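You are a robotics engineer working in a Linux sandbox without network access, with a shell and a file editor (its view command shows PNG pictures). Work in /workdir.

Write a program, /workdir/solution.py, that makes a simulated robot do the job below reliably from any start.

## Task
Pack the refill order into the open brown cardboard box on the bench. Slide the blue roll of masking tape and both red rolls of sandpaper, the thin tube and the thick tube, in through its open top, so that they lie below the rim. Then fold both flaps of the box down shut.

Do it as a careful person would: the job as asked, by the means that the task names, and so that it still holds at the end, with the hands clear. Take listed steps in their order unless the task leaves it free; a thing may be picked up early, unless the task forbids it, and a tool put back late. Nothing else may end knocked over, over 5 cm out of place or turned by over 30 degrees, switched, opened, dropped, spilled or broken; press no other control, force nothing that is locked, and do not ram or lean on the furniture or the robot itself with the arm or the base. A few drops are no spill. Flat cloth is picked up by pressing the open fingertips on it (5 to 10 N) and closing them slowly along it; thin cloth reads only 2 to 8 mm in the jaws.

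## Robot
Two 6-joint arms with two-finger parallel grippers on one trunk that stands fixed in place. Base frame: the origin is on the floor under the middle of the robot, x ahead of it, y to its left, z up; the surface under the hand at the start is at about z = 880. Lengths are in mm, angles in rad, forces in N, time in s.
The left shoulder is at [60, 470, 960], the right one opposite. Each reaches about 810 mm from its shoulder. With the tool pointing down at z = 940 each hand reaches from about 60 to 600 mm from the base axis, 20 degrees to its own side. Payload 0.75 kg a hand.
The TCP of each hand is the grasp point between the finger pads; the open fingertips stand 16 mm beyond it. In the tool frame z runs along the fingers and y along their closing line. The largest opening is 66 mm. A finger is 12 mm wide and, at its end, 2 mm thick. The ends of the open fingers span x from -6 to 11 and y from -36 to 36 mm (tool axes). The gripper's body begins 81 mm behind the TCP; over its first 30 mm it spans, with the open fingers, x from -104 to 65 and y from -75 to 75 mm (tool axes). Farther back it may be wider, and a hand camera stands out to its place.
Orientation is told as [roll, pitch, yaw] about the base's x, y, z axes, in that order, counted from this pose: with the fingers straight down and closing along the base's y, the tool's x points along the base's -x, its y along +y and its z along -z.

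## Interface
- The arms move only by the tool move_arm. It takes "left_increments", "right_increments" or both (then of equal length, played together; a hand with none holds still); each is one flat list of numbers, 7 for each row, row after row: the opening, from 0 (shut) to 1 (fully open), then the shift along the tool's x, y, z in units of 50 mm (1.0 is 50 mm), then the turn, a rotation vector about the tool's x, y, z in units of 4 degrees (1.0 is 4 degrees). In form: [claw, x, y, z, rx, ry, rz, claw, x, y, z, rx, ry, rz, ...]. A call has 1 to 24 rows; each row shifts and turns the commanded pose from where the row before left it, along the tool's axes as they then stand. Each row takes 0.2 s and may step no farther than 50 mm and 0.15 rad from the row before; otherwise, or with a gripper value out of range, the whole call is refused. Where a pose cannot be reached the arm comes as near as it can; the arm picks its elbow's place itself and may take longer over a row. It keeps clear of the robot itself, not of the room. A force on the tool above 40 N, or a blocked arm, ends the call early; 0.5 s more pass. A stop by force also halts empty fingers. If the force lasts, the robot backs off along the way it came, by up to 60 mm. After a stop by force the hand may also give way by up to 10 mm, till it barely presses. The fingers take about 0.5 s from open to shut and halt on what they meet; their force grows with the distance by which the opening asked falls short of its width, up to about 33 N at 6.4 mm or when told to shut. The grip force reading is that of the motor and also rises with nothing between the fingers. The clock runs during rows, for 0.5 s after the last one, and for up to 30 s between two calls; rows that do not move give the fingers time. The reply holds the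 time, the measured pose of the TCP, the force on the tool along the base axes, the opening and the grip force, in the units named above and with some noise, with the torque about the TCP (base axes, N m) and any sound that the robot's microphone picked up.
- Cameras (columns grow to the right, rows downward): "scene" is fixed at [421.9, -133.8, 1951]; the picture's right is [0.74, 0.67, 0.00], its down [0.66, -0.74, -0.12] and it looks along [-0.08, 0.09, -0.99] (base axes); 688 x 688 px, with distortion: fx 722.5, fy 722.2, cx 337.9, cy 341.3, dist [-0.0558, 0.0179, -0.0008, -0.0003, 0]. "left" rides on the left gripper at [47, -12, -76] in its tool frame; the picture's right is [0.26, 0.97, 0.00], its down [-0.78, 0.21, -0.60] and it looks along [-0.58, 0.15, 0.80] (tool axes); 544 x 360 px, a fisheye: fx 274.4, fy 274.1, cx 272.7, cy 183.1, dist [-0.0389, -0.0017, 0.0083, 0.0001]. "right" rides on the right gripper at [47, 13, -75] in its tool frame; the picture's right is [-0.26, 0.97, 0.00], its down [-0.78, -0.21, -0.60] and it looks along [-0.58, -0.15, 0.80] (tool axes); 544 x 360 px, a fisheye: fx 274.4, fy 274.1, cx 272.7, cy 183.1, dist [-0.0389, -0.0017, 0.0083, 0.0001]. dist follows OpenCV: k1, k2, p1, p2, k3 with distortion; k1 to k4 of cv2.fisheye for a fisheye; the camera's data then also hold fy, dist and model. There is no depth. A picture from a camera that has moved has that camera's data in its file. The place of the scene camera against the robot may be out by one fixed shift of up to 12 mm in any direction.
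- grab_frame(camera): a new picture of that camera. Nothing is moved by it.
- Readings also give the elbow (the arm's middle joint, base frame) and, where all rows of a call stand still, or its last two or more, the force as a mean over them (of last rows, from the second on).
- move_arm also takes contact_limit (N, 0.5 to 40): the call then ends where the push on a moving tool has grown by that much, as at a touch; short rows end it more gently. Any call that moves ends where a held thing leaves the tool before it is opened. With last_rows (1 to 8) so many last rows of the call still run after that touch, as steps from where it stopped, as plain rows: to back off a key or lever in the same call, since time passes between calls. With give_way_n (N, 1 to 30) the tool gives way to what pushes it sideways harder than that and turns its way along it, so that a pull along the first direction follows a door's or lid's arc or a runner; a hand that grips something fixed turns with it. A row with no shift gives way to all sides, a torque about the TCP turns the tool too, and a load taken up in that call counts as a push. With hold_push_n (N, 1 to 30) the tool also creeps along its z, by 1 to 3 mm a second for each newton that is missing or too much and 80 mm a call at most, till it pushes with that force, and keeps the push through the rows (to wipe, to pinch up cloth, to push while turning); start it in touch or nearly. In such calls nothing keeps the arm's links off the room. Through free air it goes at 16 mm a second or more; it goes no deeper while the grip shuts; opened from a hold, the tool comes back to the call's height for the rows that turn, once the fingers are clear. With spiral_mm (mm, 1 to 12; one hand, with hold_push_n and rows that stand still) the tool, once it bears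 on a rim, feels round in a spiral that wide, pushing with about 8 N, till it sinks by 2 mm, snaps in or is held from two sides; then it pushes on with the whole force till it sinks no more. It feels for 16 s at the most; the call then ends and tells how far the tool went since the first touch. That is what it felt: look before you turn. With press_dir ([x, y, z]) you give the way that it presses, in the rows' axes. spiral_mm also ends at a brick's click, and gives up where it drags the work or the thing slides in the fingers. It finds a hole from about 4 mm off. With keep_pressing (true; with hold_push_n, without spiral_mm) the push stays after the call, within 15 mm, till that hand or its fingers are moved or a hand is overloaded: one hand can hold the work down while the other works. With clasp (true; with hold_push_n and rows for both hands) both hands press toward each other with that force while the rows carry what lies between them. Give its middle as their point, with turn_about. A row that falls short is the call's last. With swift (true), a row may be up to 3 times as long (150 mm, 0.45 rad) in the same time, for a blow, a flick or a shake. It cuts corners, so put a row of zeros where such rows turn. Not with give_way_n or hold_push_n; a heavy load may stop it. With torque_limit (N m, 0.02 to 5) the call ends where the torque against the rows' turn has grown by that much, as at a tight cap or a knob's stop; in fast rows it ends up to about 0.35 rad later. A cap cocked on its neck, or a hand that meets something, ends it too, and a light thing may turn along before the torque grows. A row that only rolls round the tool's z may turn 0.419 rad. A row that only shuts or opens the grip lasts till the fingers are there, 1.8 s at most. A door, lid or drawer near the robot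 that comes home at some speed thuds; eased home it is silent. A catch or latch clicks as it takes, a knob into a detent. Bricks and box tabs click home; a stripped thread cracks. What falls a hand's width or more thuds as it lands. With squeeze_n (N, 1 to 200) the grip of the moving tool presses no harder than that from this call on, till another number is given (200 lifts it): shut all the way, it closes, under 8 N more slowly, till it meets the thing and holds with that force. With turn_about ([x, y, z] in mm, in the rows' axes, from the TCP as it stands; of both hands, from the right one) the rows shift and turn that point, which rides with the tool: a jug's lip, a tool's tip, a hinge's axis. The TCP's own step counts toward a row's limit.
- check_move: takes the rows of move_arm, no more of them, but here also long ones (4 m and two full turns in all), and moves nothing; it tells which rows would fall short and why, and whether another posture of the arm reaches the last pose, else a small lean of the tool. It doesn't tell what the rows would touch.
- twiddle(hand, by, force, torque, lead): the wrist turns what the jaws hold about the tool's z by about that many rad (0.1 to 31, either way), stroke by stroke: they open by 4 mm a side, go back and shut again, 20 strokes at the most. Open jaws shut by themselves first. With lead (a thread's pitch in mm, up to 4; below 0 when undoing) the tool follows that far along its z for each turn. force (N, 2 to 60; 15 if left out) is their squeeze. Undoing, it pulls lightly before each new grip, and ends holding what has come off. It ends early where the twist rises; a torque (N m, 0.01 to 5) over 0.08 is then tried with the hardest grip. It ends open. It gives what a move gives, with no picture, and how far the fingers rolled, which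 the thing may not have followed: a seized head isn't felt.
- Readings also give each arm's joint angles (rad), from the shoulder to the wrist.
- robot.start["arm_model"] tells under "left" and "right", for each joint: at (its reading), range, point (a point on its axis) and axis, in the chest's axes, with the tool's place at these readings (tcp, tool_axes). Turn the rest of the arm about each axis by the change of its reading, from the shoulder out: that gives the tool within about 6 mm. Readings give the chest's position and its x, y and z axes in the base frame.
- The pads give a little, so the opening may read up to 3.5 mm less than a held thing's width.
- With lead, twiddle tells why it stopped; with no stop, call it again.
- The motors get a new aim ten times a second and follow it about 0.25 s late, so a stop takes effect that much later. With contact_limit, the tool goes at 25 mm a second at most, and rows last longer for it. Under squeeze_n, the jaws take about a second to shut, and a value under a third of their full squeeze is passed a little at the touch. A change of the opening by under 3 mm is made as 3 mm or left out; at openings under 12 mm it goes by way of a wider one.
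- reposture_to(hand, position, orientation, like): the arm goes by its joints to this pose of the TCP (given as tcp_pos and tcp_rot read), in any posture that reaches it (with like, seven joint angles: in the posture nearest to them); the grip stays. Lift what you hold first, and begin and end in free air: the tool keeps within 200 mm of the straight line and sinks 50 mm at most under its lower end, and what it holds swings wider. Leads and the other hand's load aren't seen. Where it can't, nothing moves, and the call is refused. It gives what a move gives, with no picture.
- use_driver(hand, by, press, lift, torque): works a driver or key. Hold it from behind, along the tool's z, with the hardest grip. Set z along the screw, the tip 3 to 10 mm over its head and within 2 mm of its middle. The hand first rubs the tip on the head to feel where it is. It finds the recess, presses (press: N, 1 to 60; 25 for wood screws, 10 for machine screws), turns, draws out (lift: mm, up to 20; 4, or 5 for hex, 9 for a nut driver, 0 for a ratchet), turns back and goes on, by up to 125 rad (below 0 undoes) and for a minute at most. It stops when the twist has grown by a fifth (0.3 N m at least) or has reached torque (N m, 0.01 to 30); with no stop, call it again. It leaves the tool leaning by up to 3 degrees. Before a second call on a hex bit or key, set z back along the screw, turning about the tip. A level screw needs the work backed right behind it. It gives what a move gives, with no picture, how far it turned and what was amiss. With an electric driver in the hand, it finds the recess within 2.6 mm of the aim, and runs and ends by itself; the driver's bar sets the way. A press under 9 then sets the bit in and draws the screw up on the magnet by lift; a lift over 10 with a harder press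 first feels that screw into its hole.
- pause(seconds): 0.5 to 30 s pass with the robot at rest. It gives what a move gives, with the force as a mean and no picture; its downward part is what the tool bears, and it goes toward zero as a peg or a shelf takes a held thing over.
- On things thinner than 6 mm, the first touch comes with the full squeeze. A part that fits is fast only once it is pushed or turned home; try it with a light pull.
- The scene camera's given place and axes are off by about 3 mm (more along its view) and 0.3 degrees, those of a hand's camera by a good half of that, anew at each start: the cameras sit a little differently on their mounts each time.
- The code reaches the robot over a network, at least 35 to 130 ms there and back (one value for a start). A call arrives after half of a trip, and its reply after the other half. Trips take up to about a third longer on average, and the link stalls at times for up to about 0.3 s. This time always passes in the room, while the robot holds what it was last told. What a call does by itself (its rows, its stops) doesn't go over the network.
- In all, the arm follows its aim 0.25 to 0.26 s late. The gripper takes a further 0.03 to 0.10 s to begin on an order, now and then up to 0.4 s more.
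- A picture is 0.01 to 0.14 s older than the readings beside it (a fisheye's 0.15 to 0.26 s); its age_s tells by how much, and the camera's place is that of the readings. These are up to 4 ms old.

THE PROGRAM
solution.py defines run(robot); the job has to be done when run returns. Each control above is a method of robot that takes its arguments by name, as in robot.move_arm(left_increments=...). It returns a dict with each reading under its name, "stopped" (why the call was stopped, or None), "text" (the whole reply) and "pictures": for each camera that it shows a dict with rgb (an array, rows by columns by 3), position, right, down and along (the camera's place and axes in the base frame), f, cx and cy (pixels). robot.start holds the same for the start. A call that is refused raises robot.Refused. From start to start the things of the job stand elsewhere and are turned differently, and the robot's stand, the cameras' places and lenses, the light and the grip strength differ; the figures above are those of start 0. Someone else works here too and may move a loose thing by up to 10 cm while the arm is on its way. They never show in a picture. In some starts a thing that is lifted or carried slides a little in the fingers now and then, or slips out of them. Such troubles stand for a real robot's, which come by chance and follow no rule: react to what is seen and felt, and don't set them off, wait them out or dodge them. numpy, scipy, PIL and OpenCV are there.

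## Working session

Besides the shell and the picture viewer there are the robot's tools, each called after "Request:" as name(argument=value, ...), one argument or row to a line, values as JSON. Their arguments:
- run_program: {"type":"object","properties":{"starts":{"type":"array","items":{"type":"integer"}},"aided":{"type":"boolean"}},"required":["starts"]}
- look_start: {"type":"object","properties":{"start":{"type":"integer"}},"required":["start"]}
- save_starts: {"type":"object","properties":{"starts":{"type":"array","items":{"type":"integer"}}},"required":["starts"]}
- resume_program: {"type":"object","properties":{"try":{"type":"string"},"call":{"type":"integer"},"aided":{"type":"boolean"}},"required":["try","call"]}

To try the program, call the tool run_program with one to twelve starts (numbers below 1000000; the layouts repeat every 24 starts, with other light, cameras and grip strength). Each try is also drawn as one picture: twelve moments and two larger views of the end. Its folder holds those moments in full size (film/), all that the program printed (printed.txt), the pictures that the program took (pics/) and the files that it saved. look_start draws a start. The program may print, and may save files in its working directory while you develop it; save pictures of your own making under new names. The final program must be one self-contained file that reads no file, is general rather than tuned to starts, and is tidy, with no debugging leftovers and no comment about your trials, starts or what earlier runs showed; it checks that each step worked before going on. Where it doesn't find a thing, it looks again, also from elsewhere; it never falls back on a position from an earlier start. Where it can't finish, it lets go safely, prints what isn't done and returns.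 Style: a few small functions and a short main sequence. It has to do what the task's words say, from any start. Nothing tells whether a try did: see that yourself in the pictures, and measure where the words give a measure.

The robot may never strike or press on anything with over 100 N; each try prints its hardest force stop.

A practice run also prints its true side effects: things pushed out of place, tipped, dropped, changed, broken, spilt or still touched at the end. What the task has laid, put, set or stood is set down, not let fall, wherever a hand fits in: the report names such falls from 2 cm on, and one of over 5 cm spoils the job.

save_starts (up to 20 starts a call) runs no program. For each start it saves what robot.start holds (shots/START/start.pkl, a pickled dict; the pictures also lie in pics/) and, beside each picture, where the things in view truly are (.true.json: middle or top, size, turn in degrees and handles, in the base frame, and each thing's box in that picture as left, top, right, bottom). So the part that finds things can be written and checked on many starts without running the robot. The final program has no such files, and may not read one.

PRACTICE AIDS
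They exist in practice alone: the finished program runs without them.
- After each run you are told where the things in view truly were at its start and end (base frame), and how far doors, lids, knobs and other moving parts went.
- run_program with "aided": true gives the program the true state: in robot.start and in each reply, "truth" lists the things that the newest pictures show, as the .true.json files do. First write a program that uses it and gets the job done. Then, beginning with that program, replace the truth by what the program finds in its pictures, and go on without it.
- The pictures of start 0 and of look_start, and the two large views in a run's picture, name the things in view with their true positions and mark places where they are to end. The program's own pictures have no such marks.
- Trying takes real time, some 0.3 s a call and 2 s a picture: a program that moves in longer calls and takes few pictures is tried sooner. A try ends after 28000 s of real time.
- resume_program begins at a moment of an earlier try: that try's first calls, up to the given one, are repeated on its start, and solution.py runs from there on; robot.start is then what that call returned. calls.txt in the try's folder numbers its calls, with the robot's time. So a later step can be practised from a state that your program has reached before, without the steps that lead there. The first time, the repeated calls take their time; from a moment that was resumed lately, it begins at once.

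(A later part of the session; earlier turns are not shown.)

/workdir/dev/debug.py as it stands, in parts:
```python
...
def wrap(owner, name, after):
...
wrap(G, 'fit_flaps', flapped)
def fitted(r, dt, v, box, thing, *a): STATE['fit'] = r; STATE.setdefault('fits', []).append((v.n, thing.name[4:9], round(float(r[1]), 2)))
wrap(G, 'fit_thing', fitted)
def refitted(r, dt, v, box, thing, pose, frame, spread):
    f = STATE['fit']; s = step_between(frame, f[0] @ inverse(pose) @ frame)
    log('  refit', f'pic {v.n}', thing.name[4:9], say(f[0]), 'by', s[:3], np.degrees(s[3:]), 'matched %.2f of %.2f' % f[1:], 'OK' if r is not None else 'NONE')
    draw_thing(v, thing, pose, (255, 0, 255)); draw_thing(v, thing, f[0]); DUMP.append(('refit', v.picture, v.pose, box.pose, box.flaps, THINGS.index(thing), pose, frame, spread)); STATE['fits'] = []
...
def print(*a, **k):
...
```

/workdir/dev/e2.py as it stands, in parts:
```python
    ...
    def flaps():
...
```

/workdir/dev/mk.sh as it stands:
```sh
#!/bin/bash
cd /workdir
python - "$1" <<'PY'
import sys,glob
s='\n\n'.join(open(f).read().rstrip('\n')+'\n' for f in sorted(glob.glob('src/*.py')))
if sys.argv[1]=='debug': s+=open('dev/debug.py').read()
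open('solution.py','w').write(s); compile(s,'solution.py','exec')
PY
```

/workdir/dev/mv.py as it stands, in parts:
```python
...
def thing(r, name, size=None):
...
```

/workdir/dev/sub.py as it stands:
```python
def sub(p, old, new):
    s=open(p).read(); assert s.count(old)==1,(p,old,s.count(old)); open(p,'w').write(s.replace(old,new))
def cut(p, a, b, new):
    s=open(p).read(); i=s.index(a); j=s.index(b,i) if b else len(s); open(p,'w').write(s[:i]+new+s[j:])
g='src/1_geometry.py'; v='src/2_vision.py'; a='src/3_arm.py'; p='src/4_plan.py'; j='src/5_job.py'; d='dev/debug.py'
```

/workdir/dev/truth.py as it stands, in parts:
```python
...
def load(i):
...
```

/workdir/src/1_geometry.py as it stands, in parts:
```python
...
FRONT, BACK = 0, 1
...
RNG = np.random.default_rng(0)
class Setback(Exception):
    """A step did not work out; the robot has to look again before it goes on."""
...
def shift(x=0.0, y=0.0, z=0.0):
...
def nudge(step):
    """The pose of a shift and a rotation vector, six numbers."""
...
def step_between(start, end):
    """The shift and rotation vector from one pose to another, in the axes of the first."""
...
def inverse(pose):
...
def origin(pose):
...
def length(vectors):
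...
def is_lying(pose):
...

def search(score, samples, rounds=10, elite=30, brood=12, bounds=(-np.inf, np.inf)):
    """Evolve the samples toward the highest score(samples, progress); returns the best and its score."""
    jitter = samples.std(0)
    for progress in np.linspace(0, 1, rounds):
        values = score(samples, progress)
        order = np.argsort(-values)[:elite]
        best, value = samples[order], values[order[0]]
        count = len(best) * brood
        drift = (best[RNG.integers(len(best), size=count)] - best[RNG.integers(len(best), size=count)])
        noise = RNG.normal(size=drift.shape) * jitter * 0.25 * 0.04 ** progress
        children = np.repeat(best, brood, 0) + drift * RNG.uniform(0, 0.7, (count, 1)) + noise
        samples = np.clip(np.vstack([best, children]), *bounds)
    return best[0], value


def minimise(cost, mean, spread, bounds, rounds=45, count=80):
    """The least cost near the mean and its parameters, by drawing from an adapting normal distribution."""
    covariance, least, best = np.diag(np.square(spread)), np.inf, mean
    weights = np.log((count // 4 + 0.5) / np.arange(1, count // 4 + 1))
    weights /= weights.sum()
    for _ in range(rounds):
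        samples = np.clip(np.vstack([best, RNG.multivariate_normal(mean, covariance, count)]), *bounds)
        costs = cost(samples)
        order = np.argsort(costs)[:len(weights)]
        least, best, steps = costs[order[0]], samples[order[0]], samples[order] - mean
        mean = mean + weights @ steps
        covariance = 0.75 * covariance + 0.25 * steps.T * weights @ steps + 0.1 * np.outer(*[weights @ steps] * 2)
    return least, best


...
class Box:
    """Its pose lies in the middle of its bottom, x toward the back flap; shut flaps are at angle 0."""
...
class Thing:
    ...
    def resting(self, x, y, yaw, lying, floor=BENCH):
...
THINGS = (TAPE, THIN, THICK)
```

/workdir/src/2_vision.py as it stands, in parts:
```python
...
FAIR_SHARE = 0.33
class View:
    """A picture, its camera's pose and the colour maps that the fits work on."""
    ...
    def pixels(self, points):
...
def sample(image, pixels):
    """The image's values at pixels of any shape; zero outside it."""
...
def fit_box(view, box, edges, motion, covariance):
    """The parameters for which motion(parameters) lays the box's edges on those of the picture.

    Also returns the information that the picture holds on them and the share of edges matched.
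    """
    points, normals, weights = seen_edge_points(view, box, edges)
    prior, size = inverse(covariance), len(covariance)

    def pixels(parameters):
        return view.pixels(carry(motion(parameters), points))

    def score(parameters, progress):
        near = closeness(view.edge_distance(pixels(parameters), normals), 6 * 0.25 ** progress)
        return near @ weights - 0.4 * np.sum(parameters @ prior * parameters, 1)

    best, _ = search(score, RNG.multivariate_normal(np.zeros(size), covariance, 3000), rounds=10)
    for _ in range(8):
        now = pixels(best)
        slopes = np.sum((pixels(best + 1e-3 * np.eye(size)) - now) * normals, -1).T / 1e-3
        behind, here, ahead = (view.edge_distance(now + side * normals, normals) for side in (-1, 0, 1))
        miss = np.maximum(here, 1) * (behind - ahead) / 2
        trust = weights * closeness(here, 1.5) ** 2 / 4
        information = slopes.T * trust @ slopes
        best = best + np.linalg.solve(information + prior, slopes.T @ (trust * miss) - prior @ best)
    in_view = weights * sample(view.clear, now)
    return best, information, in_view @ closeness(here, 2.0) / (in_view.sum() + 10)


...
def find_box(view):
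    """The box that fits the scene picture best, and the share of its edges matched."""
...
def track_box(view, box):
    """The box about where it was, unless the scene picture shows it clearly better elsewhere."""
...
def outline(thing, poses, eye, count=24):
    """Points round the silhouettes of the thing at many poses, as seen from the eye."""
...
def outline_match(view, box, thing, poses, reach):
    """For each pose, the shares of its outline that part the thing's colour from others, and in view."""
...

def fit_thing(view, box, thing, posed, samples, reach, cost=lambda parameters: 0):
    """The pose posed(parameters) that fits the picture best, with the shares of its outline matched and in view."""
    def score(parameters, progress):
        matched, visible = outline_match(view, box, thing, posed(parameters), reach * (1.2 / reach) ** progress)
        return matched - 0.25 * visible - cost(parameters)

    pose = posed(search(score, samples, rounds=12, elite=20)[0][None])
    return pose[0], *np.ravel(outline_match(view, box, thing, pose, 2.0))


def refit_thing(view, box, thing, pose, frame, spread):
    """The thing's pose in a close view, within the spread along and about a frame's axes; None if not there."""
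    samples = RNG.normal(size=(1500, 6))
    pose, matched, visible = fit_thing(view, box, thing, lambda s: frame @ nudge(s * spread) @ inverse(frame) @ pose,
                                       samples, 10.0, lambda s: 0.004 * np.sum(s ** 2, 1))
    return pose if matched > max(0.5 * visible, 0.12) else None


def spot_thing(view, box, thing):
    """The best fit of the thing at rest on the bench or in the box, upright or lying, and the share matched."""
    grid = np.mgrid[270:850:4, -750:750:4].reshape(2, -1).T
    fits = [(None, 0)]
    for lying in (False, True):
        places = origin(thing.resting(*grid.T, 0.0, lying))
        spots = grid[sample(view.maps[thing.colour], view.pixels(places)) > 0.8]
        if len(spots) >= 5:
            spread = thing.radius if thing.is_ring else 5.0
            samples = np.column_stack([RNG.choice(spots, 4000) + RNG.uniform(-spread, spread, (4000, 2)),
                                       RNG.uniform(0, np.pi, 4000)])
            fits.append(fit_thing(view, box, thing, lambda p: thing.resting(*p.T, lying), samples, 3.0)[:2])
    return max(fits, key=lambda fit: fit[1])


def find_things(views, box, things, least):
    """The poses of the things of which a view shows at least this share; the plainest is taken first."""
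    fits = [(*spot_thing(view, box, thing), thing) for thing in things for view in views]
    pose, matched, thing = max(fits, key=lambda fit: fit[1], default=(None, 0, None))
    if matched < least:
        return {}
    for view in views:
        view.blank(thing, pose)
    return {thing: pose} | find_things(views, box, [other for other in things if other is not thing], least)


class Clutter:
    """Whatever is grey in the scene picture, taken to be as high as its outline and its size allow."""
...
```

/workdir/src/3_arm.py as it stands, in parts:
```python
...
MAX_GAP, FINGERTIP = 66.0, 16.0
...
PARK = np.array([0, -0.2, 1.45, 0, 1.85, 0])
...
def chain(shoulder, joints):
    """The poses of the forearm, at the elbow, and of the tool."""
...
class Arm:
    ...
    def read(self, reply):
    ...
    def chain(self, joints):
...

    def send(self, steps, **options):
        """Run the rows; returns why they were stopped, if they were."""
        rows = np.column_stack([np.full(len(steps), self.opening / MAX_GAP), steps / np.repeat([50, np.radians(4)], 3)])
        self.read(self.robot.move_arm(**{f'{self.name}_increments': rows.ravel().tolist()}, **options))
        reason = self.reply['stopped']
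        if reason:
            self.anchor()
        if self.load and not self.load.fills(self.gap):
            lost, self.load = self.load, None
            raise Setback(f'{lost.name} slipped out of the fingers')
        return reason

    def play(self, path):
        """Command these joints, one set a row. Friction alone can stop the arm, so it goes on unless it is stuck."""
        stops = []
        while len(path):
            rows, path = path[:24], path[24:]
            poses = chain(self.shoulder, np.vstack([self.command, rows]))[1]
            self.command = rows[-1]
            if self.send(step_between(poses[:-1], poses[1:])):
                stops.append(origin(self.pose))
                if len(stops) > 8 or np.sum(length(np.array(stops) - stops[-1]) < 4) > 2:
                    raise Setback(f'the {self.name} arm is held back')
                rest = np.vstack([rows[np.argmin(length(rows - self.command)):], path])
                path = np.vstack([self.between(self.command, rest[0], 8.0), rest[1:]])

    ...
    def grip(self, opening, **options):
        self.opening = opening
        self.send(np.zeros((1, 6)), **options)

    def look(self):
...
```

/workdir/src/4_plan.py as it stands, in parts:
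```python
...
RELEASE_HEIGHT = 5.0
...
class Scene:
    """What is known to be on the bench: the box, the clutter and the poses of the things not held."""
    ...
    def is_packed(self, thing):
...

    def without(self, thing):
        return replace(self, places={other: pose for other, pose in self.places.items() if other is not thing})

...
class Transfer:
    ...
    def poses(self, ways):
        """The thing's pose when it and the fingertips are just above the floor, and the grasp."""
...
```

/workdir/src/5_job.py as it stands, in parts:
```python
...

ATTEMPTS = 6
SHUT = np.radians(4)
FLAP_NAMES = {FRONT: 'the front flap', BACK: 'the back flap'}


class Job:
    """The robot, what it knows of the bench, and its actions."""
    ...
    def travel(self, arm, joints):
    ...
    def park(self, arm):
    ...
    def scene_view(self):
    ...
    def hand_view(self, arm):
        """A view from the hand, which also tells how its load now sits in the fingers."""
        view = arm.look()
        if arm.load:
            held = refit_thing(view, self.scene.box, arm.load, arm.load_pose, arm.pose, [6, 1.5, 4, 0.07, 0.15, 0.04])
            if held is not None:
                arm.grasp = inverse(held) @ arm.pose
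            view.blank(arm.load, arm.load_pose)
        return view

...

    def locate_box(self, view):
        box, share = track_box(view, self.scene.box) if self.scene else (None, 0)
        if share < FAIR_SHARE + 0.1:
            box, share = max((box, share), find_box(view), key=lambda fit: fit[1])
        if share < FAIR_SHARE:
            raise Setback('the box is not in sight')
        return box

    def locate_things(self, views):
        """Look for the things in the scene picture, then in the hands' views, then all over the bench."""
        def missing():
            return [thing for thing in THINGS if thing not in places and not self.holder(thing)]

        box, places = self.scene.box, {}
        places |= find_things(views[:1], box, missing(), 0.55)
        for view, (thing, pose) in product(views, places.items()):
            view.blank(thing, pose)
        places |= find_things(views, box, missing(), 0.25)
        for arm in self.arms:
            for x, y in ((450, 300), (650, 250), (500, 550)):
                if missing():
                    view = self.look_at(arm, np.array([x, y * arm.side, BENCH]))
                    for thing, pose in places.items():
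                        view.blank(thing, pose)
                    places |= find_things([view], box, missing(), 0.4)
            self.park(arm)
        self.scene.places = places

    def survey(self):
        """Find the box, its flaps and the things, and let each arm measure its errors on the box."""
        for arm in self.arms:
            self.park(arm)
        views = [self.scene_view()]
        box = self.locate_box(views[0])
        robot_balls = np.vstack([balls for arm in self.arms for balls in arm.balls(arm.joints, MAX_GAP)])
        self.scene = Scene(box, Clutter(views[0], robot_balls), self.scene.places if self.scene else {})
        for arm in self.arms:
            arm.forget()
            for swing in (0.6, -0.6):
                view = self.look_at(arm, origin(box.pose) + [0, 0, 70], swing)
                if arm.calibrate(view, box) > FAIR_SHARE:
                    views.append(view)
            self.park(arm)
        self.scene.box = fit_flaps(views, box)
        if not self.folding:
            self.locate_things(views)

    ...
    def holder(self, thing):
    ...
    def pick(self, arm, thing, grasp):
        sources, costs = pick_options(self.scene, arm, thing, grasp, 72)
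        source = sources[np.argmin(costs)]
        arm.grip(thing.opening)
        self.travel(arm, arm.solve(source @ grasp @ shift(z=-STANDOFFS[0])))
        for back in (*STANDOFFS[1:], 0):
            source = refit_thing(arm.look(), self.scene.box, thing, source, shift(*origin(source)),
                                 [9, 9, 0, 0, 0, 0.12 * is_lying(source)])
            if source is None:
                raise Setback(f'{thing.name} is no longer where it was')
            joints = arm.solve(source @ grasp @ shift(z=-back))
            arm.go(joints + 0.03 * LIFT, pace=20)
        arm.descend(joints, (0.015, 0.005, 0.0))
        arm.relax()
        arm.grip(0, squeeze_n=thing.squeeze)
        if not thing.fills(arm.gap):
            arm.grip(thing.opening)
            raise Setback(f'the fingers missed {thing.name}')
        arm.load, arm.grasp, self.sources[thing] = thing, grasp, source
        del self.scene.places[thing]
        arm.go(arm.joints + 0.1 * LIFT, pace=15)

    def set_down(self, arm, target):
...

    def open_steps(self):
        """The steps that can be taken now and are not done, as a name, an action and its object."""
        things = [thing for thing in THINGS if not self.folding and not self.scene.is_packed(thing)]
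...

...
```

View /workdir/dev/z.png

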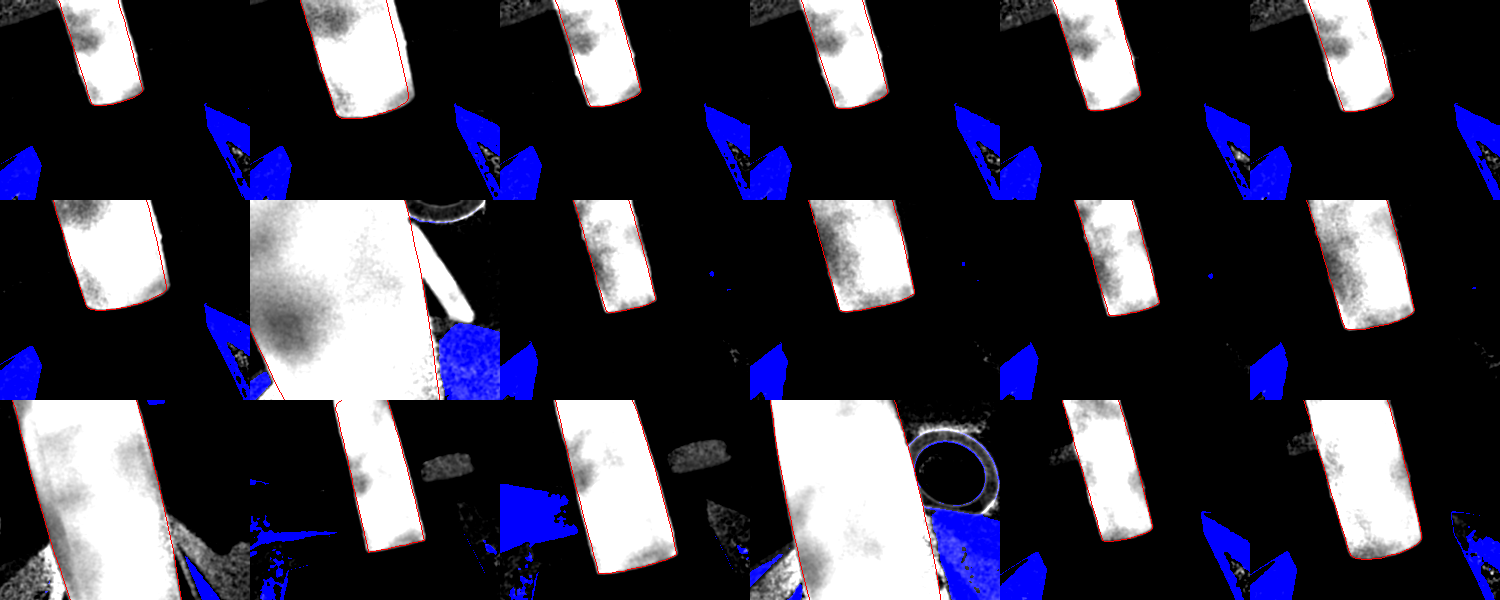

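```bash
cd /workdir; cat > dev/t19.py <<'E'
import sys,pickle,glob,time
src=''.join(open(f).read()+'\n' for f in sorted(glob.glob('/workdir/src/*.py')))
exec(src)
np.set_printoptions(suppress=True,precision=1,linewidth=200)
def refit2(view,box,thing,pose,frame,spread):
    def posed(s): return frame@nudge(s*spread)@inverse(frame)@pose
    def score(s,progress):
        m,vis=outline_match(view,box,thing,posed(s),10*(0.12)**progress)
        return m/(vis+0.15)-0.004*np.sum(s**2,1)
    best=search(score,RNG.normal(size=(1500,6)),rounds=12,elite=20)[0]
    best=minimise(lambda s:-score(s,0.85),best,np.full(6,0.3),(-5,5),25,60)[1]
    p=posed(best[None]); return p[0],*np.ravel(outline_match(view,box,thing,p,2.0))
ims=[]
for run in sys.argv[1:]:
    for d in pickle.load(open(run+'/dump.pkl','rb')):
        if d[0]!='refit' or d[5]!=2: continue
        _,pic,vp,bp,fl,ti,pose,frame,spread=d
        v=View(pic); v.pose=vp; box=Box(bp,fl); th=THINGS[ti]
        out=[]
        for sp in ([[9,9,6,0,0,0],[9,9,6,.03,.03,0]] if spread[0]==9 else [spread,[10,2,8,.07,.15,.04]]):
            t=time.time();p,m,vis=refit2(v,box,th,pose,frame,np.array(sp,float))
            out.append(f'{origin(p)} {np.degrees(step_between(frame,p@inverse(pose)@frame)[3:])} {m:.2f}/{vis:.2f}')
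        print(run[-7:],origin(pose),*out,'%.1f'%(time.time()-t))
        im=np.dstack([np.uint8(v.maps['red']*255)]*3); im[v.robot,0]=255
        cv2.polylines(im,np.round(v.pixels(outline(th,p[None],v.eye))).astype(np.int32),True,(0,0,255))
        ims.append(im[:200,150:400])
ims=ims[:18]; ims+=[ims[0]*0]*(-len(ims)%6)
cv2.imwrite('/workdir/dev/z.png',np.vstack([np.hstack(ims[i:i+6]) for i in range(0,len(ims),6)]))
E
python dev/t19.py runs/012_start10 runs/012_start7 runs/012_start8 runs/012_start9 runs/012_start11 runs/012_start2
```

```text
start10 [ 686.8 -249.5  937.5] [ 687.2 -258.5  931.6] [0. 0. 0.] 0.49/0.59 [ 687.3 -258.5  931.6] [-0.2  0.6  0. ] 0.49/0.59 0.4
start10 [ 697.3 -254.5  937.5] [ 685.2 -258.3  932.2] [0. 0. 0.] 0.40/0.48 [ 685.4 -258.1  932.3] [ 0.1  0.1 -0. ] 0.40/0.48 0.4
start10 [ 686.9 -249.6  937.5] [ 685.1 -261.1  927.3] [0. 0. 0.] 0.49/0.59 [ 685.4 -261.1  927.4] [-0.3  0.6  0. ] 0.49/0.59 0.3
start10 [ 687.2 -249.3  937.5] [ 686.3 -261.3  927.8] [0. 0. 0.] 0.48/0.59 [ 686.2 -261.2  927.8] [0.  0.3 0. ] 0.48/0.59 0.4
start10 [ 686.8 -249.2  937.5] [ 685.9 -260.7  929. ] [0. 0. 0.] 0.51/0.62 [ 685.8 -260.8  929. ] [-0.4  0.   0. ] 0.51/0.62 0.4
start10 [ 686.6 -249.3  937.5] [ 688.9 -258.6  931.1] [ 0.  0. -0.] 0.51/0.63 [ 687.1 -259.4  930.2] [-0.5  0.4 -0. ] 0.51/0.62 0.4
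start10 [ 699.  -254.7  937.5] [ 684.5 -259.2  930.2] [ 0.  0. -0.] 0.36/0.42 [ 684.1 -259.3  930.1] [-0.1  0.7 -0. ] 0.36/0.42 0.4
start10 [ 422.7  -58.2 1091.5] [ 421.   -64.  1113.6] [2.7 3.9 2.3] 0.28/0.54 [ 419.1  -58.4 1113.4] [-1.2 -2.1 -0.2] 0.27/0.48 0.4
_start7 [ 495.4 -113.3  937.5] [ 499.5 -107.6  941.2] [ 0.  0. -0.] 0.48/0.66 [ 499.2 -107.5  941.3] [ 0.8  0.2 -0. ] 0.49/0.66 0.4
_start7 [ 496.8 -111.5  937.5] [ 497.8 -110.4  940.9] [ 0.  0. -0.] 0.35/0.49 [ 497.8 -109.3  941.2] [ 1.5 -0.  -0. ] 0.36/0.50 0.4
_start7 [ 495.7 -113.4  937.5] [ 500.2 -106.8  941.2] [0. 0. 0.] 0.51/0.71 [ 499.3 -107.6  941.1] [1.2 0.2 0. ] 0.52/0.71 0.4
_start7 [ 495.5 -114.3  937.5] [ 498.3 -109.8  941.1] [0. 0. 0.] 0.42/0.61 [ 497.9 -109.9  940.9] [0.7 0.6 0. ] 0.43/0.61 0.4
_start7 [ 489.5   27.2 1126.7] [ 490.5   23.5 1119.3] [-0.  -4.5  0.6] 0.42/0.68 [ 490.4   23.4 1119.3] [ 0.7 -4.1  0.9] 0.42/0.68 0.3
_start8 [ 513.5 -249.9  937.5] [ 509.7 -245.8  932.6] [0. 0. 0.] 0.73/0.83 [ 509.6 -245.9  932.6] [-0.3 -0.  -0. ] 0.73/0.83 0.4
_start8 [ 515.6 -246.7  937.5] [ 509.4 -246.9  933.1] [0. 0. 0.] 0.65/0.74 [ 509.4 -247.   933.1] [-0.3 -0.2 -0. ] 0.65/0.74 0.3
_start8 [ 422.6   12.5 1104.9] [ 421.3   19.  1115.9] [0.1 0.4 0.8] 0.54/0.79 [ 421.3   19.  1115.9] [-0.2  0.4  0.6] 0.54/0.79 0.3
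_start9 [ 534.1 -229.6  937.5] [ 545.5 -235.4  942.4] [0. 0. 0.] 0.70/0.83 [ 544.6 -235.6  942.4] [0.5 0.  0. ] 0.70/0.82 0.4
_start9 [ 538.  -237.1  937.5] [ 541.1 -235.5  943.2] [0. 0. 0.] 0.53/0.66 [ 540.3 -235.5  943. ] [ 0.6  0.1 -0. ] 0.54/0.66 0.3
_start9 [ 532.6  -42.  1121.4] [ 529.8  -49.9 1117.4] [0.2 1.2 1.3] 0.52/0.72 [ 529.7  -50.4 1117.4] [-0.2  1.4  1.3] 0.52/0.71 0.3
start11 [ 704.5 -291.8  937.5] [ 711.1 -295.4  935.5] [-0.  0. -0.] 0.77/1.00 [ 710.3 -295.3  936.5] [-0.2 -0.9 -0. ] 0.77/0.99 0.4
start11 [ 709.8 -295.2  937.5] [ 709.3 -295.1  937.4] [-0.  0. -0.] 0.77/1.00 [ 709.4 -295.1  937.5] [ 0.  -0.6 -0. ] 0.78/1.00 0.3
start11 [ 474.1   10.5 1120.9] [ 473.8    8.4 1123.5] [ 1.1  0.4 -0.5] 0.63/0.98 [ 473.8    8.4 1123.4] [ 0.5  0.6 -0. ] 0.63/0.97 0.3
_start2 [ 481.9 -267.5  937.5] [ 488.2 -274.8  935. ] [ 0.  0. -0.] 0.79/1.00 [ 488.  -274.5  935.2] [ 0.6 -0.4 -0. ] 0.81/1.00 0.3
_start2 [ 486.1 -274.2  937.5] [ 485.7 -273.8  936.6] [ 0.  0. -0.] 0.79/1.00 [ 486.  -273.7  936.7] [ 0.4 -0.8 -0. ] 0.80/1.00 0.3
_start2 [ 415.3   70.2 1121.2] [ 413.4   64.7 1121.6] [1.8 1.9 1.7] 0.57/0.84 [ 413.3   64.6 1121.7] [2.7 1.8 0.6] 0.56/0.82 0.3
```

```bash
cd /workdir; cat > dev/t20.py <<'E'
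exec(open('/workdir/dev/t19.py').read().split('ims=[]')[0])
for run in sys.argv[1:]:
    for d in pickle.load(open(run+'/dump.pkl','rb')):
        if d[0]!='refit' or d[5]==2: continue
        _,pic,vp,bp,fl,ti,pose,frame,spread=d
        v=View(pic); v.pose=vp; box=Box(bp,fl); th=THINGS[ti]
        out=[]
        if spread[0]!=9: continue
        for sp in [spread,np.array(spread)+[0,0,5,0,0,0]]:
            p,m,vis=refit2(v,box,th,pose,frame,np.array(sp,float))
            out.append(f'{origin(p)} {m:.2f}/{vis:.2f}')
        print(run[-7:],th.name[4:8],origin(pose),*out)
E
python dev/t20.py runs/012_start10 runs/012_start7 runs/012_start8 runs/012_start9 runs/012_start11 runs/012_start2; for s in 10 7 8 9 11 2; do echo $s; grep "refit" runs/012_start$s/log.txt | grep " 1[01][0-9][0-9]\.[0-9]*\] axis" | cut -c1-170; done
```

```text
start10 roll [468.5 205.1 892.5] [464.6 201.9 892.5] 0.95/0.97 [464.7 201.5 891.2] 0.96/0.98
start10 roll [464.4 201.9 892.5] [464.1 201.2 892.5] 0.87/0.93 [464.3 201.2 891.8] 0.89/0.94
start10 thin [ 439.5 -290.5  893. ] [ 441.7 -294.1  893. ] 0.90/1.00 [ 441.8 -293.1  890.2] 0.92/1.00
start10 thin [ 441.8 -294.4  893. ] [ 441.  -294.5  893. ] 0.88/1.00 [ 441.2 -293.8  890.6] 0.92/1.00
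_start7 roll [416.7 370.2 892.5] [421.6 370.2 892.5] 0.83/0.90 [421.1 370.2 893.9] 0.87/0.93
_start7 roll [421.3 370.1 892.5] [422.1 370.3 892.5] 0.72/0.90 [421.5 370.5 894.4] 0.82/0.95
_start7 thin [ 427.4 -203.   893. ] [ 429.5 -200.6  893. ] 0.57/0.61 [ 429.5 -198.2  890.9] 0.58/0.61
_start7 thin [ 429.3 -197.   893. ] [ 420.6 -202.1  893. ] 0.03/0.53 [ 420.4 -202.1  892.3] 0.03/0.53
_start7 thin [ 381.8 -257.8  893. ] [ 381.9 -258.8  893. ] 0.56/0.61 [ 386.2 -256.6  888.3] 0.58/0.61
_start7 thin [ 382.1 -258.9  893. ] [ 382.8 -258.4  893. ] 0.48/0.52 [ 387.1 -256.   889.4] 0.52/0.57
_start8 roll [409.2 321.3 892.5] [417.1 327.2 892.5] 0.91/0.98 [417.2 327.1 892. ] 0.91/0.98
_start8 roll [417.2 327.2 892.5] [416.5 326.9 892.5] 0.82/0.96 [416.7 326.8 892.2] 0.82/0.95
_start8 thin [ 440. -207.  893.] [ 439.5 -193.9  893. ] 0.62/0.67 [ 439.1 -198.2  888.8] 0.70/0.74
_start8 thin [ 439.5 -196.1  893. ] [ 438.7 -191.9  893. ] 0.65/0.72 [ 438.3 -197.7  889.4] 0.71/0.76
_start9 roll [443.2 309.4 892.5] [442.1 312.8 892.5] 0.70/0.76 [442.4 313.1 891.9] 0.70/0.76
_start9 roll [442.4 313.  892.5] [441.6 312.7 892.5] 0.49/0.67 [442.1 313.5 891.1] 0.55/0.70
_start9 thin [ 480.5 -245.3  893. ] [ 475.2 -252.1  893. ] 0.66/0.74 [ 475.  -252.7  889.5] 0.67/0.74
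_start9 thin [ 475.2 -252.2  893. ] [ 475.1 -252.5  893. ] 0.55/0.62 [ 474.9 -253.8  887.5] 0.61/0.68
start11 roll [478.  261.  892.5] [480.5 262.2 892.5] 0.66/0.83 [480.5 262.2 892.9] 0.65/0.83
start11 roll [480.3 262.9 892.5] [480.4 262.7 892.5] 0.65/0.83 [480.4 262.8 891.8] 0.65/0.83
start11 thin [ 488.5 -258.8  893. ] [ 491.  -262.6  893. ] 0.63/0.73 [ 491.5 -257.7  887.6] 0.69/0.74
start11 thin [ 490.9 -262.7  893. ] [ 490.6 -264.2  893. ] 0.57/0.65 [ 491.1 -257.4  888.6] 0.60/0.65
_start2 roll [438.1 282.3 892.5] [441.7 281.4 892.5] 0.80/0.88 [442.  282.  894.7] 0.92/0.98
_start2 roll [442.  281.5 892.5] [441.6 281.4 892.5] 0.70/0.83 [441.9 281.8 894.1] 0.86/0.99
_start2 thin [ 432.9 -202.6  893. ] [ 438.7 -201.9  893. ] 0.67/0.74 [ 438.7 -206.3  890.5] 0.67/0.74
_start2 thin [ 438.8 -209.1  893. ] [ 437.9 -204.5  893. ] 0.63/0.72 [ 437.9 -204.7  892.9] 0.64/0.73
10
  95.1   refit pic 8 roll  [ 494.1   47.  1094.3] axis [-20.  24.  95.] by [-1.2  0.6  3.6] [ 0.3 -0.4 -1.9] matched 0.66 of 0.79 OK
 214.2   refit pic 17 thin  [ 497.8  -87.4 1089.1] axis [ 57. -82.  -2.] by [-0.6 -1.   2.9] [ 3.  -1.5 -0.2] matched 0.72 of 0.96 OK
 648.4   refit pic 51 thick [ 426.6  -67.6 1088.2] axis [ 22. -97.  -8.] by [-10.    0.8  -1.4] [ 0.4 -3.8  0.9] matched 0.13 of 0.59 NONE
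7
  98.2   refit pic 8 roll  [ 419.8  129.6 1056.5] axis [-22.  24.  95.] by [ 0.2  2.3 -2.2] [ 1.3 -0.5 -1.1] matched 0.66 of 0.93 OK
 275.9   refit pic 24 thin  [ 431.2    1.3 1095.2] axis [55. 78. 29.] by [ 1.9 -2.5  0.8] [3.5 0.8 0.2] matched 0.43 of 0.51 OK
 483.8   refit pic 40 thick [ 490.4   23.5 1119.5] axis [ -9. -98. -20.] by [-5.4 -3.   1.8] [ 1.4 -4.   1.1] matched 0.42 of 0.67 OK
8
  94.6   refit pic 8 roll  [ 491.9  130.8 1079.9] axis [-21.  19.  96.] by [-0.  -2.1 -1.2] [ 0.4  1.4 -1.4] matched 0.68 of 0.90 OK
 216.9   refit pic 17 thin  [ 503.    -1.4 1117.6] axis [54. 79. 30.] by [-6.2 -1.1  5.1] [0.4 1.3 0.1] matched 0.60 of 0.72 OK
 343.4   refit pic 26 thick [ 421.5   16.4 1114.1] axis [ 11. -97. -22.] by [ 8.7 -0.  -4.6] [-1.1  1.2  0. ] matched 0.46 of 0.77 OK
9
  97.4   refit pic 8 roll  [ 475.6   42.9 1083.3] axis [-29.  27.  92.] by [ 3.   0.9 10.3] [-0.8 -5.1 -1.1] matched 0.51 of 0.74 OK
 220.7   refit pic 17 thin  [ 566.6  -21.9 1118.3] axis [-12. -99.  -9.] by [-0.2 -1.5  3.2] [ 2.8 -8.1 -1.7] matched 0.46 of 0.68 OK
 348.4   refit pic 26 thick [ 529.9  -48.5 1118.4] axis [-20. -94. -27.] by [-7.4 -2.2 -1.1] [-0.   0.3  1.1] matched 0.53 of 0.72 OK
11
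 105.9   refit pic 8 roll  [ 542.2   75.8 1101.1] axis [-21.  11.  97.] by [ 4.  -0.6 -2.8] [-2.5 -4.1 -0.3] matched 0.48 of 0.68 OK
 226.7   refit pic 17 thin  [ 550.1  -51.1 1114.1] axis [46. 85. 27.] by [-4.7 -1.5  6.1] [-0.5  1.7  0.4] matched 0.56 of 0.67 OK
 360.4   refit pic 26 thick [ 473.7    8.3 1123.6] axis [-61.  79.  -2.] by [-0.9 -0.4 -3.5] [ 0.7  0.4 -0.1] matched 0.63 of 0.97 OK
2
 226.9   refit pic 17 thin  [ 490.    13.1 1104.4] axis [47. 78. 40.] by [-6.7  1.8  7.5] [-1.1 -6.1  0.8] matched 0.60 of 0.74 OK
 364.2   refit pic 26 thick [ 413.4   64.9 1121.8] axis [-58.  82.   5.] by [-0.4  3.9 -4.9] [2.1 1.6 1.7] matched 0.57 of 0.84 OK
```

```bash
cd /workdir; python - <<'E'
exec(open('dev/sub.py').read())
cut(v,'def fit_thing(','def find_things(','''def refit_thing(view, box, thing, pose, frame, spread):
    """The thing's pose in a close view, within the spread along and about a frame's axes; None if not there."""
    def posed(steps):
        return frame @ nudge(steps * spread) @ inverse(frame) @ pose

    def score(steps, progress):
        matched, visible = outline_match(view, box, thing, posed(steps), 10 * 0.12 ** progress)
        return matched / (visible + 0.15) - 0.004 * np.sum(steps ** 2, 1)

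    rough = search(score, RNG.normal(size=(1500, 6)), rounds=12, elite=20)
    _, best = minimise(lambda steps: -score(steps, 0.85), rough, np.full(6, 0.3), (-5, 5), 25, 60)
    matched, visible = outline_match(view, box, thing, posed(best[None]), 2.0)
    return posed(best) if matched[0] > max(0.45 * visible[0], 0.12) else None


def spot_thing(view, box, thing, lying):
    """The best fit of the thing at rest on the bench or in the box, and the share of its outline matched."""
    def score(places, progress):
        matched, visible = outline_match(view, box, thing, thing.resting(*places.T, lying), 3 * 0.4 ** progress)
        return matched - 0.25 * visible

    grid = np.mgrid[270:850:4, -750:750:4].reshape(2, -1).T
    spots = grid[sample(view.maps[thing.colour], view.pixels(origin(thing.resting(*grid.T, 0.0, lying)))) > 0.8]
    if len(spots) < 5:
        return None, 0
    spread = thing.radius if thing.is_ring else 5.0
    places = np.column_stack([RNG.choice(spots, 4000) + RNG.uniform(-spread, spread, (4000, 2)), RNG.uniform(0, np.pi, 4000)])
    pose = thing.resting(*search(score, places, rounds=12, elite=20), lying)
    return pose, outline_match(view, box, thing, pose[None], 2.0)[0][0]


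''')
sub(v,"fits = [(*spot_thing(view, box, thing), thing) for thing in things for view in views]",
      "fits = [(*spot_thing(view, box, thing, lying), thing) for thing, view, lying in product(things, views, (False, True))]")
sub(v,"best, _ = search(score, RNG.multivariate_normal(np.zeros(size), covariance, 3000), rounds=10)","best = search(score, RNG.multivariate_normal(np.zeros(size), covariance, 3000), rounds=10, elite=30)")
cut(g,'def search(','def minimise(','''def search(score, samples, rounds, elite):
    """The best of the samples, evolved toward the highest score(samples, progress)."""
    jitter, count = samples.std(0), 12 * elite
    for progress in np.linspace(0, 1, rounds):
        best = samples[np.argsort(-score(samples, progress))[:elite]]
        drift = best[RNG.integers(elite, size=count)] - best[RNG.integers(elite, size=count)]
        noise = RNG.normal(size=drift.shape) * jitter * 0.25 * 0.04 ** progress
        samples = np.vstack([best, np.repeat(best, 12, 0) + drift * RNG.uniform(0, 0.7, (count, 1)) + noise])
    return best[0]


''')
sub(j,"[9, 9, 0, 0, 0, 0.12 * is_lying(source)]","[9, 9, 5, 0, 0, 0.12 * is_lying(source)]")
sub(j,"[6, 1.5, 4, 0.07, 0.15, 0.04]","[8, 1.5, 7, 0.07, 0.15, 0.04]")
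# debug hooks
cut(d,"def fitted(","def refitted(",'''def fitted(r, dt, v, box, thing, *a): STATE.setdefault('fits', []).append((v.n, thing.name[4:9], round(float(r[1]), 2)))
wrap(G, 'spot_thing', fitted)
_om = outline_match
def outline_match(view, box, thing, poses, reach):
    r = _om(view, box, thing, poses, reach)
    if len(poses) == 1: STATE['fit'] = (poses[0], r[0][0], r[1][0])
    return r
''')
E
grep -n "search(" src/*.py
```

```text
src/1_geometry.py:87:def search(score, samples, rounds, elite):
src/2_vision.py:151:    best = search(score, RNG.multivariate_normal(np.zeros(size), covariance, 3000), rounds=10, elite=30)
src/2_vision.py:304:    rough = search(score, RNG.normal(size=(1500, 6)), rounds=12, elite=20)
src/2_vision.py:322:    pose = thing.resting(*search(score, places, rounds=12, elite=20), lying)
```

```bash
cd /workdir; python - <<'E'
exec(open('dev/sub.py').read())
sub(j,"""ATTEMPTS = 6
SHUT = np.radians(4)
FLAP_NAMES = {FRONT: 'the front flap', BACK: 'the back flap'}
""","""ATTEMPTS = 6
SHUT = np.radians(4)
FLAPS = {FRONT: 'the front flap', BACK: 'the back flap'}
""")
cut(j,"    def locate_box(","    def locate_things(",'''    def locate_box(self):
        """Look for the box where it was, then all over the scene picture, then from the hands."""
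        view = self.scene_view()
        box, share = track_box(view, self.scene.box) if self.scene else (None, 0)
        if share < FAIR_SHARE + 0.1:
            box, share = max((box, share), find_box(view), key=lambda fit: fit[1])
        for arm in self.arms:
            if share < FAIR_SHARE:
                self.travel(arm, PARK - [arm.side, 0, 0, 0, 0, 0])
                glimpse, _ = find_box(arm.look())
                self.park(arm)
                view = self.scene_view()
                box, share = track_box(view, glimpse)
        if share < FAIR_SHARE:
            raise Setback('the box is not in sight')
        return box, view

''')
sub(j,"""        views = [self.scene_view()]
        box = self.locate_box(views[0])
""","""        box, *views = self.locate_box()
""")
cut(j,"    def open_steps(",None,'''    def unpacked(self):
        """The things not yet in the box, a held one first."""
        things = [thing for thing in THINGS if not (self.scene and self.scene.is_packed(thing))]
        return sorted(things, key=lambda thing: not self.holder(thing))

    def open_flaps(self):
        return [flap for flap in FLAPS if not self.scene or self.scene.box.flaps[flap] > SHUT]

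    def next_steps(self):
        return [(self.pack, thing) for thing in self.unpacked()] or [(self.fold, flap) for flap in self.open_flaps()]

    def clear_hand(self, arm):
        if arm.load:
            self.set_down(arm, shift(z=RELEASE_HEIGHT) @ self.sources[arm.load])
        self.park(arm)

    def attempt(self, action, *arguments):
        """Whether the action went through."""
        try:
            action(*arguments)
        except (Setback, self.robot.Refused) as setback:
            print(f'Setback: {setback}.')
            return False
        return True


def run(robot):
    job, tried = Job(robot), Counter()
    for _ in range(ATTEMPTS * (len(THINGS) + len(FLAPS))):
        if job.attempt(job.survey):
            steps = [step for step in job.next_steps() if tried[step] < ATTEMPTS]
            if not steps:
                break
            tried[steps[0]] += 1
            job.attempt(*steps[0])
    for arm in job.arms:
        job.attempt(job.clear_hand, arm)
    undone = [f'{thing.name} is not in the box' for thing in job.unpacked()]
    undone += [f'{FLAPS[flap]} is not shut' for flap in job.open_flaps()]
    print(f"Not done: {'; '.join(undone)}." if undone else 'Done: all three things are in the box and both flaps are shut.')
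''')
E
cat dev/sum.py; ls dev; ls shots | wc -l; head -c 1500 dev/t17.py
```

```text
import sys,re
for d in sys.argv[1:]:
    L=open(d+'/log.txt').read().split('\n')
    ev=[l[:6].strip()+' '+l[13:].replace('Looking again: ','')[:60] for l in L if 'PRINT' in l]
    box=[re.search(r'\[(.*?)\], (\S+),',l) for l in L if 'TRUE packing box (' in l]
    fl=[l[26:].replace(' flap','') for l in L if 'TRUE packing box' in l and 'flap' in l]
    last={}
    for l in L:
        m=re.search(r'TRUE (thin|thick|masking tape) \(\[(.*?)\], \S+ (\d+)',l)
        if m: last[m[1][:5]]=m[2].replace('.0','')+' t'+m[3]
    print(d[5:],'thuds',sum('thud' in l for l in L),'stops',sum('text' in l and 'stopped' in l for l in L),'box',[b[1].replace('.0','')[:-5]+' '+b[2] for b in box],fl[2:])
    print('    ',last,ev)
base.py
cam.py
debug.py
e1.py
e2.py
e3.py
e4.py
fit.py
inhand.py
kin.py
lg.sh
m0.png
m1.png
m2.png
m3.png
mk.sh
mont.py
mv.py
sub.py
sum.py
t1.py
t10.py
t11.py
t12.py
t13.py
t14.py
t15.py
t16.py
t17.py
t18.py
t19.py
t2.py
t20.py
t3.py
t4.py
t5.py
t6.py
t7.py
t8.py
t9.py
truth.py
z.png
z1.png
80
import sys,pickle,glob
exec(''.join(open(f'src/{f}.py').read() for f in ('1_geometry','2_vision')))
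np.set_printoptions(suppress=True,linewidth=220,precision=0)
def support(views,box,flap,angles,ex):
    others = edge_points(np.concatenate([box.body_edges()[1::3], box.flap_edges(1 - flap)[1:2]]), 2.0)[0]
    taken = [KDTree(view.pixels(others)) for view in views]
    tried = [box.with_flap(flap, a) for a in angles]
    c = cover(views[0], box.pose + np.zeros((len(tried), 1, 1)), np.array([b.flaps for b in tried])) / 20
    s = np.array([sum(flap_support(view, b, flap, tree) for view, tree in zip(views, taken)) for b in tried])
    return c-c[0],s
src=open('src/2_vision.py').read()
fs=src[src.index('def flap_support'):src.index('def fit_flaps')]
for d in sys.argv[1:]:
    D=[x for x in pickle.load(open(d+'/dump.pkl','rb')) if x[0]=='flaps']
    for _,vs,pose,flaps,truth in D[-2:]:
        views=[]
        for pic,p in vs: v=View(pic); v.pose=p; views.append(v)
        t=[truth['packing box front flap'],truth['packing box back flap']]
        box=Box(pose,tuple(np.radians(t)))
        for f in (0,1):
            if t[f]>40: continue
            for ex in (2,4):
                exec(fs.replace('[0] > 2)','[0] > %d)'%ex))
                c,s=support(views,box,f,np.radians([0,2.5,5,7.5,10,12.5,15,20,30]),ex)
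                print(d[-8:],t,f,ex,s,c if ex==4 else '')
```

```bash
cd /workdir; python - <<'E'
exec(open('dev/sub.py').read())
cut(a,"    def send(","        reason =",'''    def send(self, path, **options):
        """Command these joints, one set a row; returns why the rows were stopped, if they were."""
        poses = chain(self.shoulder, np.vstack([self.command, path]))[1]
        steps = np.round(step_between(poses[:-1], poses[1:]) / np.repeat([50, np.radians(4)], 3), 8)
        rows = np.column_stack([np.full(len(steps), self.opening / MAX_GAP), steps])
        self.read(self.robot.move_arm(**{f'{self.name}_increments': rows.ravel().tolist()}, **options))
        self.command = path[-1]
''')
sub(a,'''        """Command these joints, one set a row. Friction alone can stop the arm, so it goes on unless it is stuck."""''',
'''        """Send a path of any length. Friction alone can stop the arm, so it goes on unless it is stuck."""''')
sub(a,'''            poses = chain(self.shoulder, np.vstack([self.command, rows]))[1]
            self.command = rows[-1]
            if self.send(step_between(poses[:-1], poses[1:])):''','''            if self.send(rows):''')
sub(a,"self.send(np.zeros((1, 6)), **options)","self.send(self.command[None], **options)")
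sub(j,"""        self.scene = Scene(box, Clutter(views[0], robot_balls), self.scene.places if self.scene else {})
""","""        places = self.scene.places_with(box) if self.scene else {}
        self.scene = Scene(box, Clutter(views[0], robot_balls), places)
""")
sub(p,"""    def without(self, thing):""",'''    def places_with(self, box):
        """The things' poses once the box, with what is packed, has gone over to the pose of this one."""
        motion = box.pose @ inverse(self.box.pose)
        return {thing: motion @ pose if self.is_packed(thing) else pose for thing, pose in self.places.items()}

    def without(self, thing):''')
E
dev/mk.sh debug; sed -i "s/'Looking again: '/'Setback: '/" dev/sum.py
```

```text
(no output)
```

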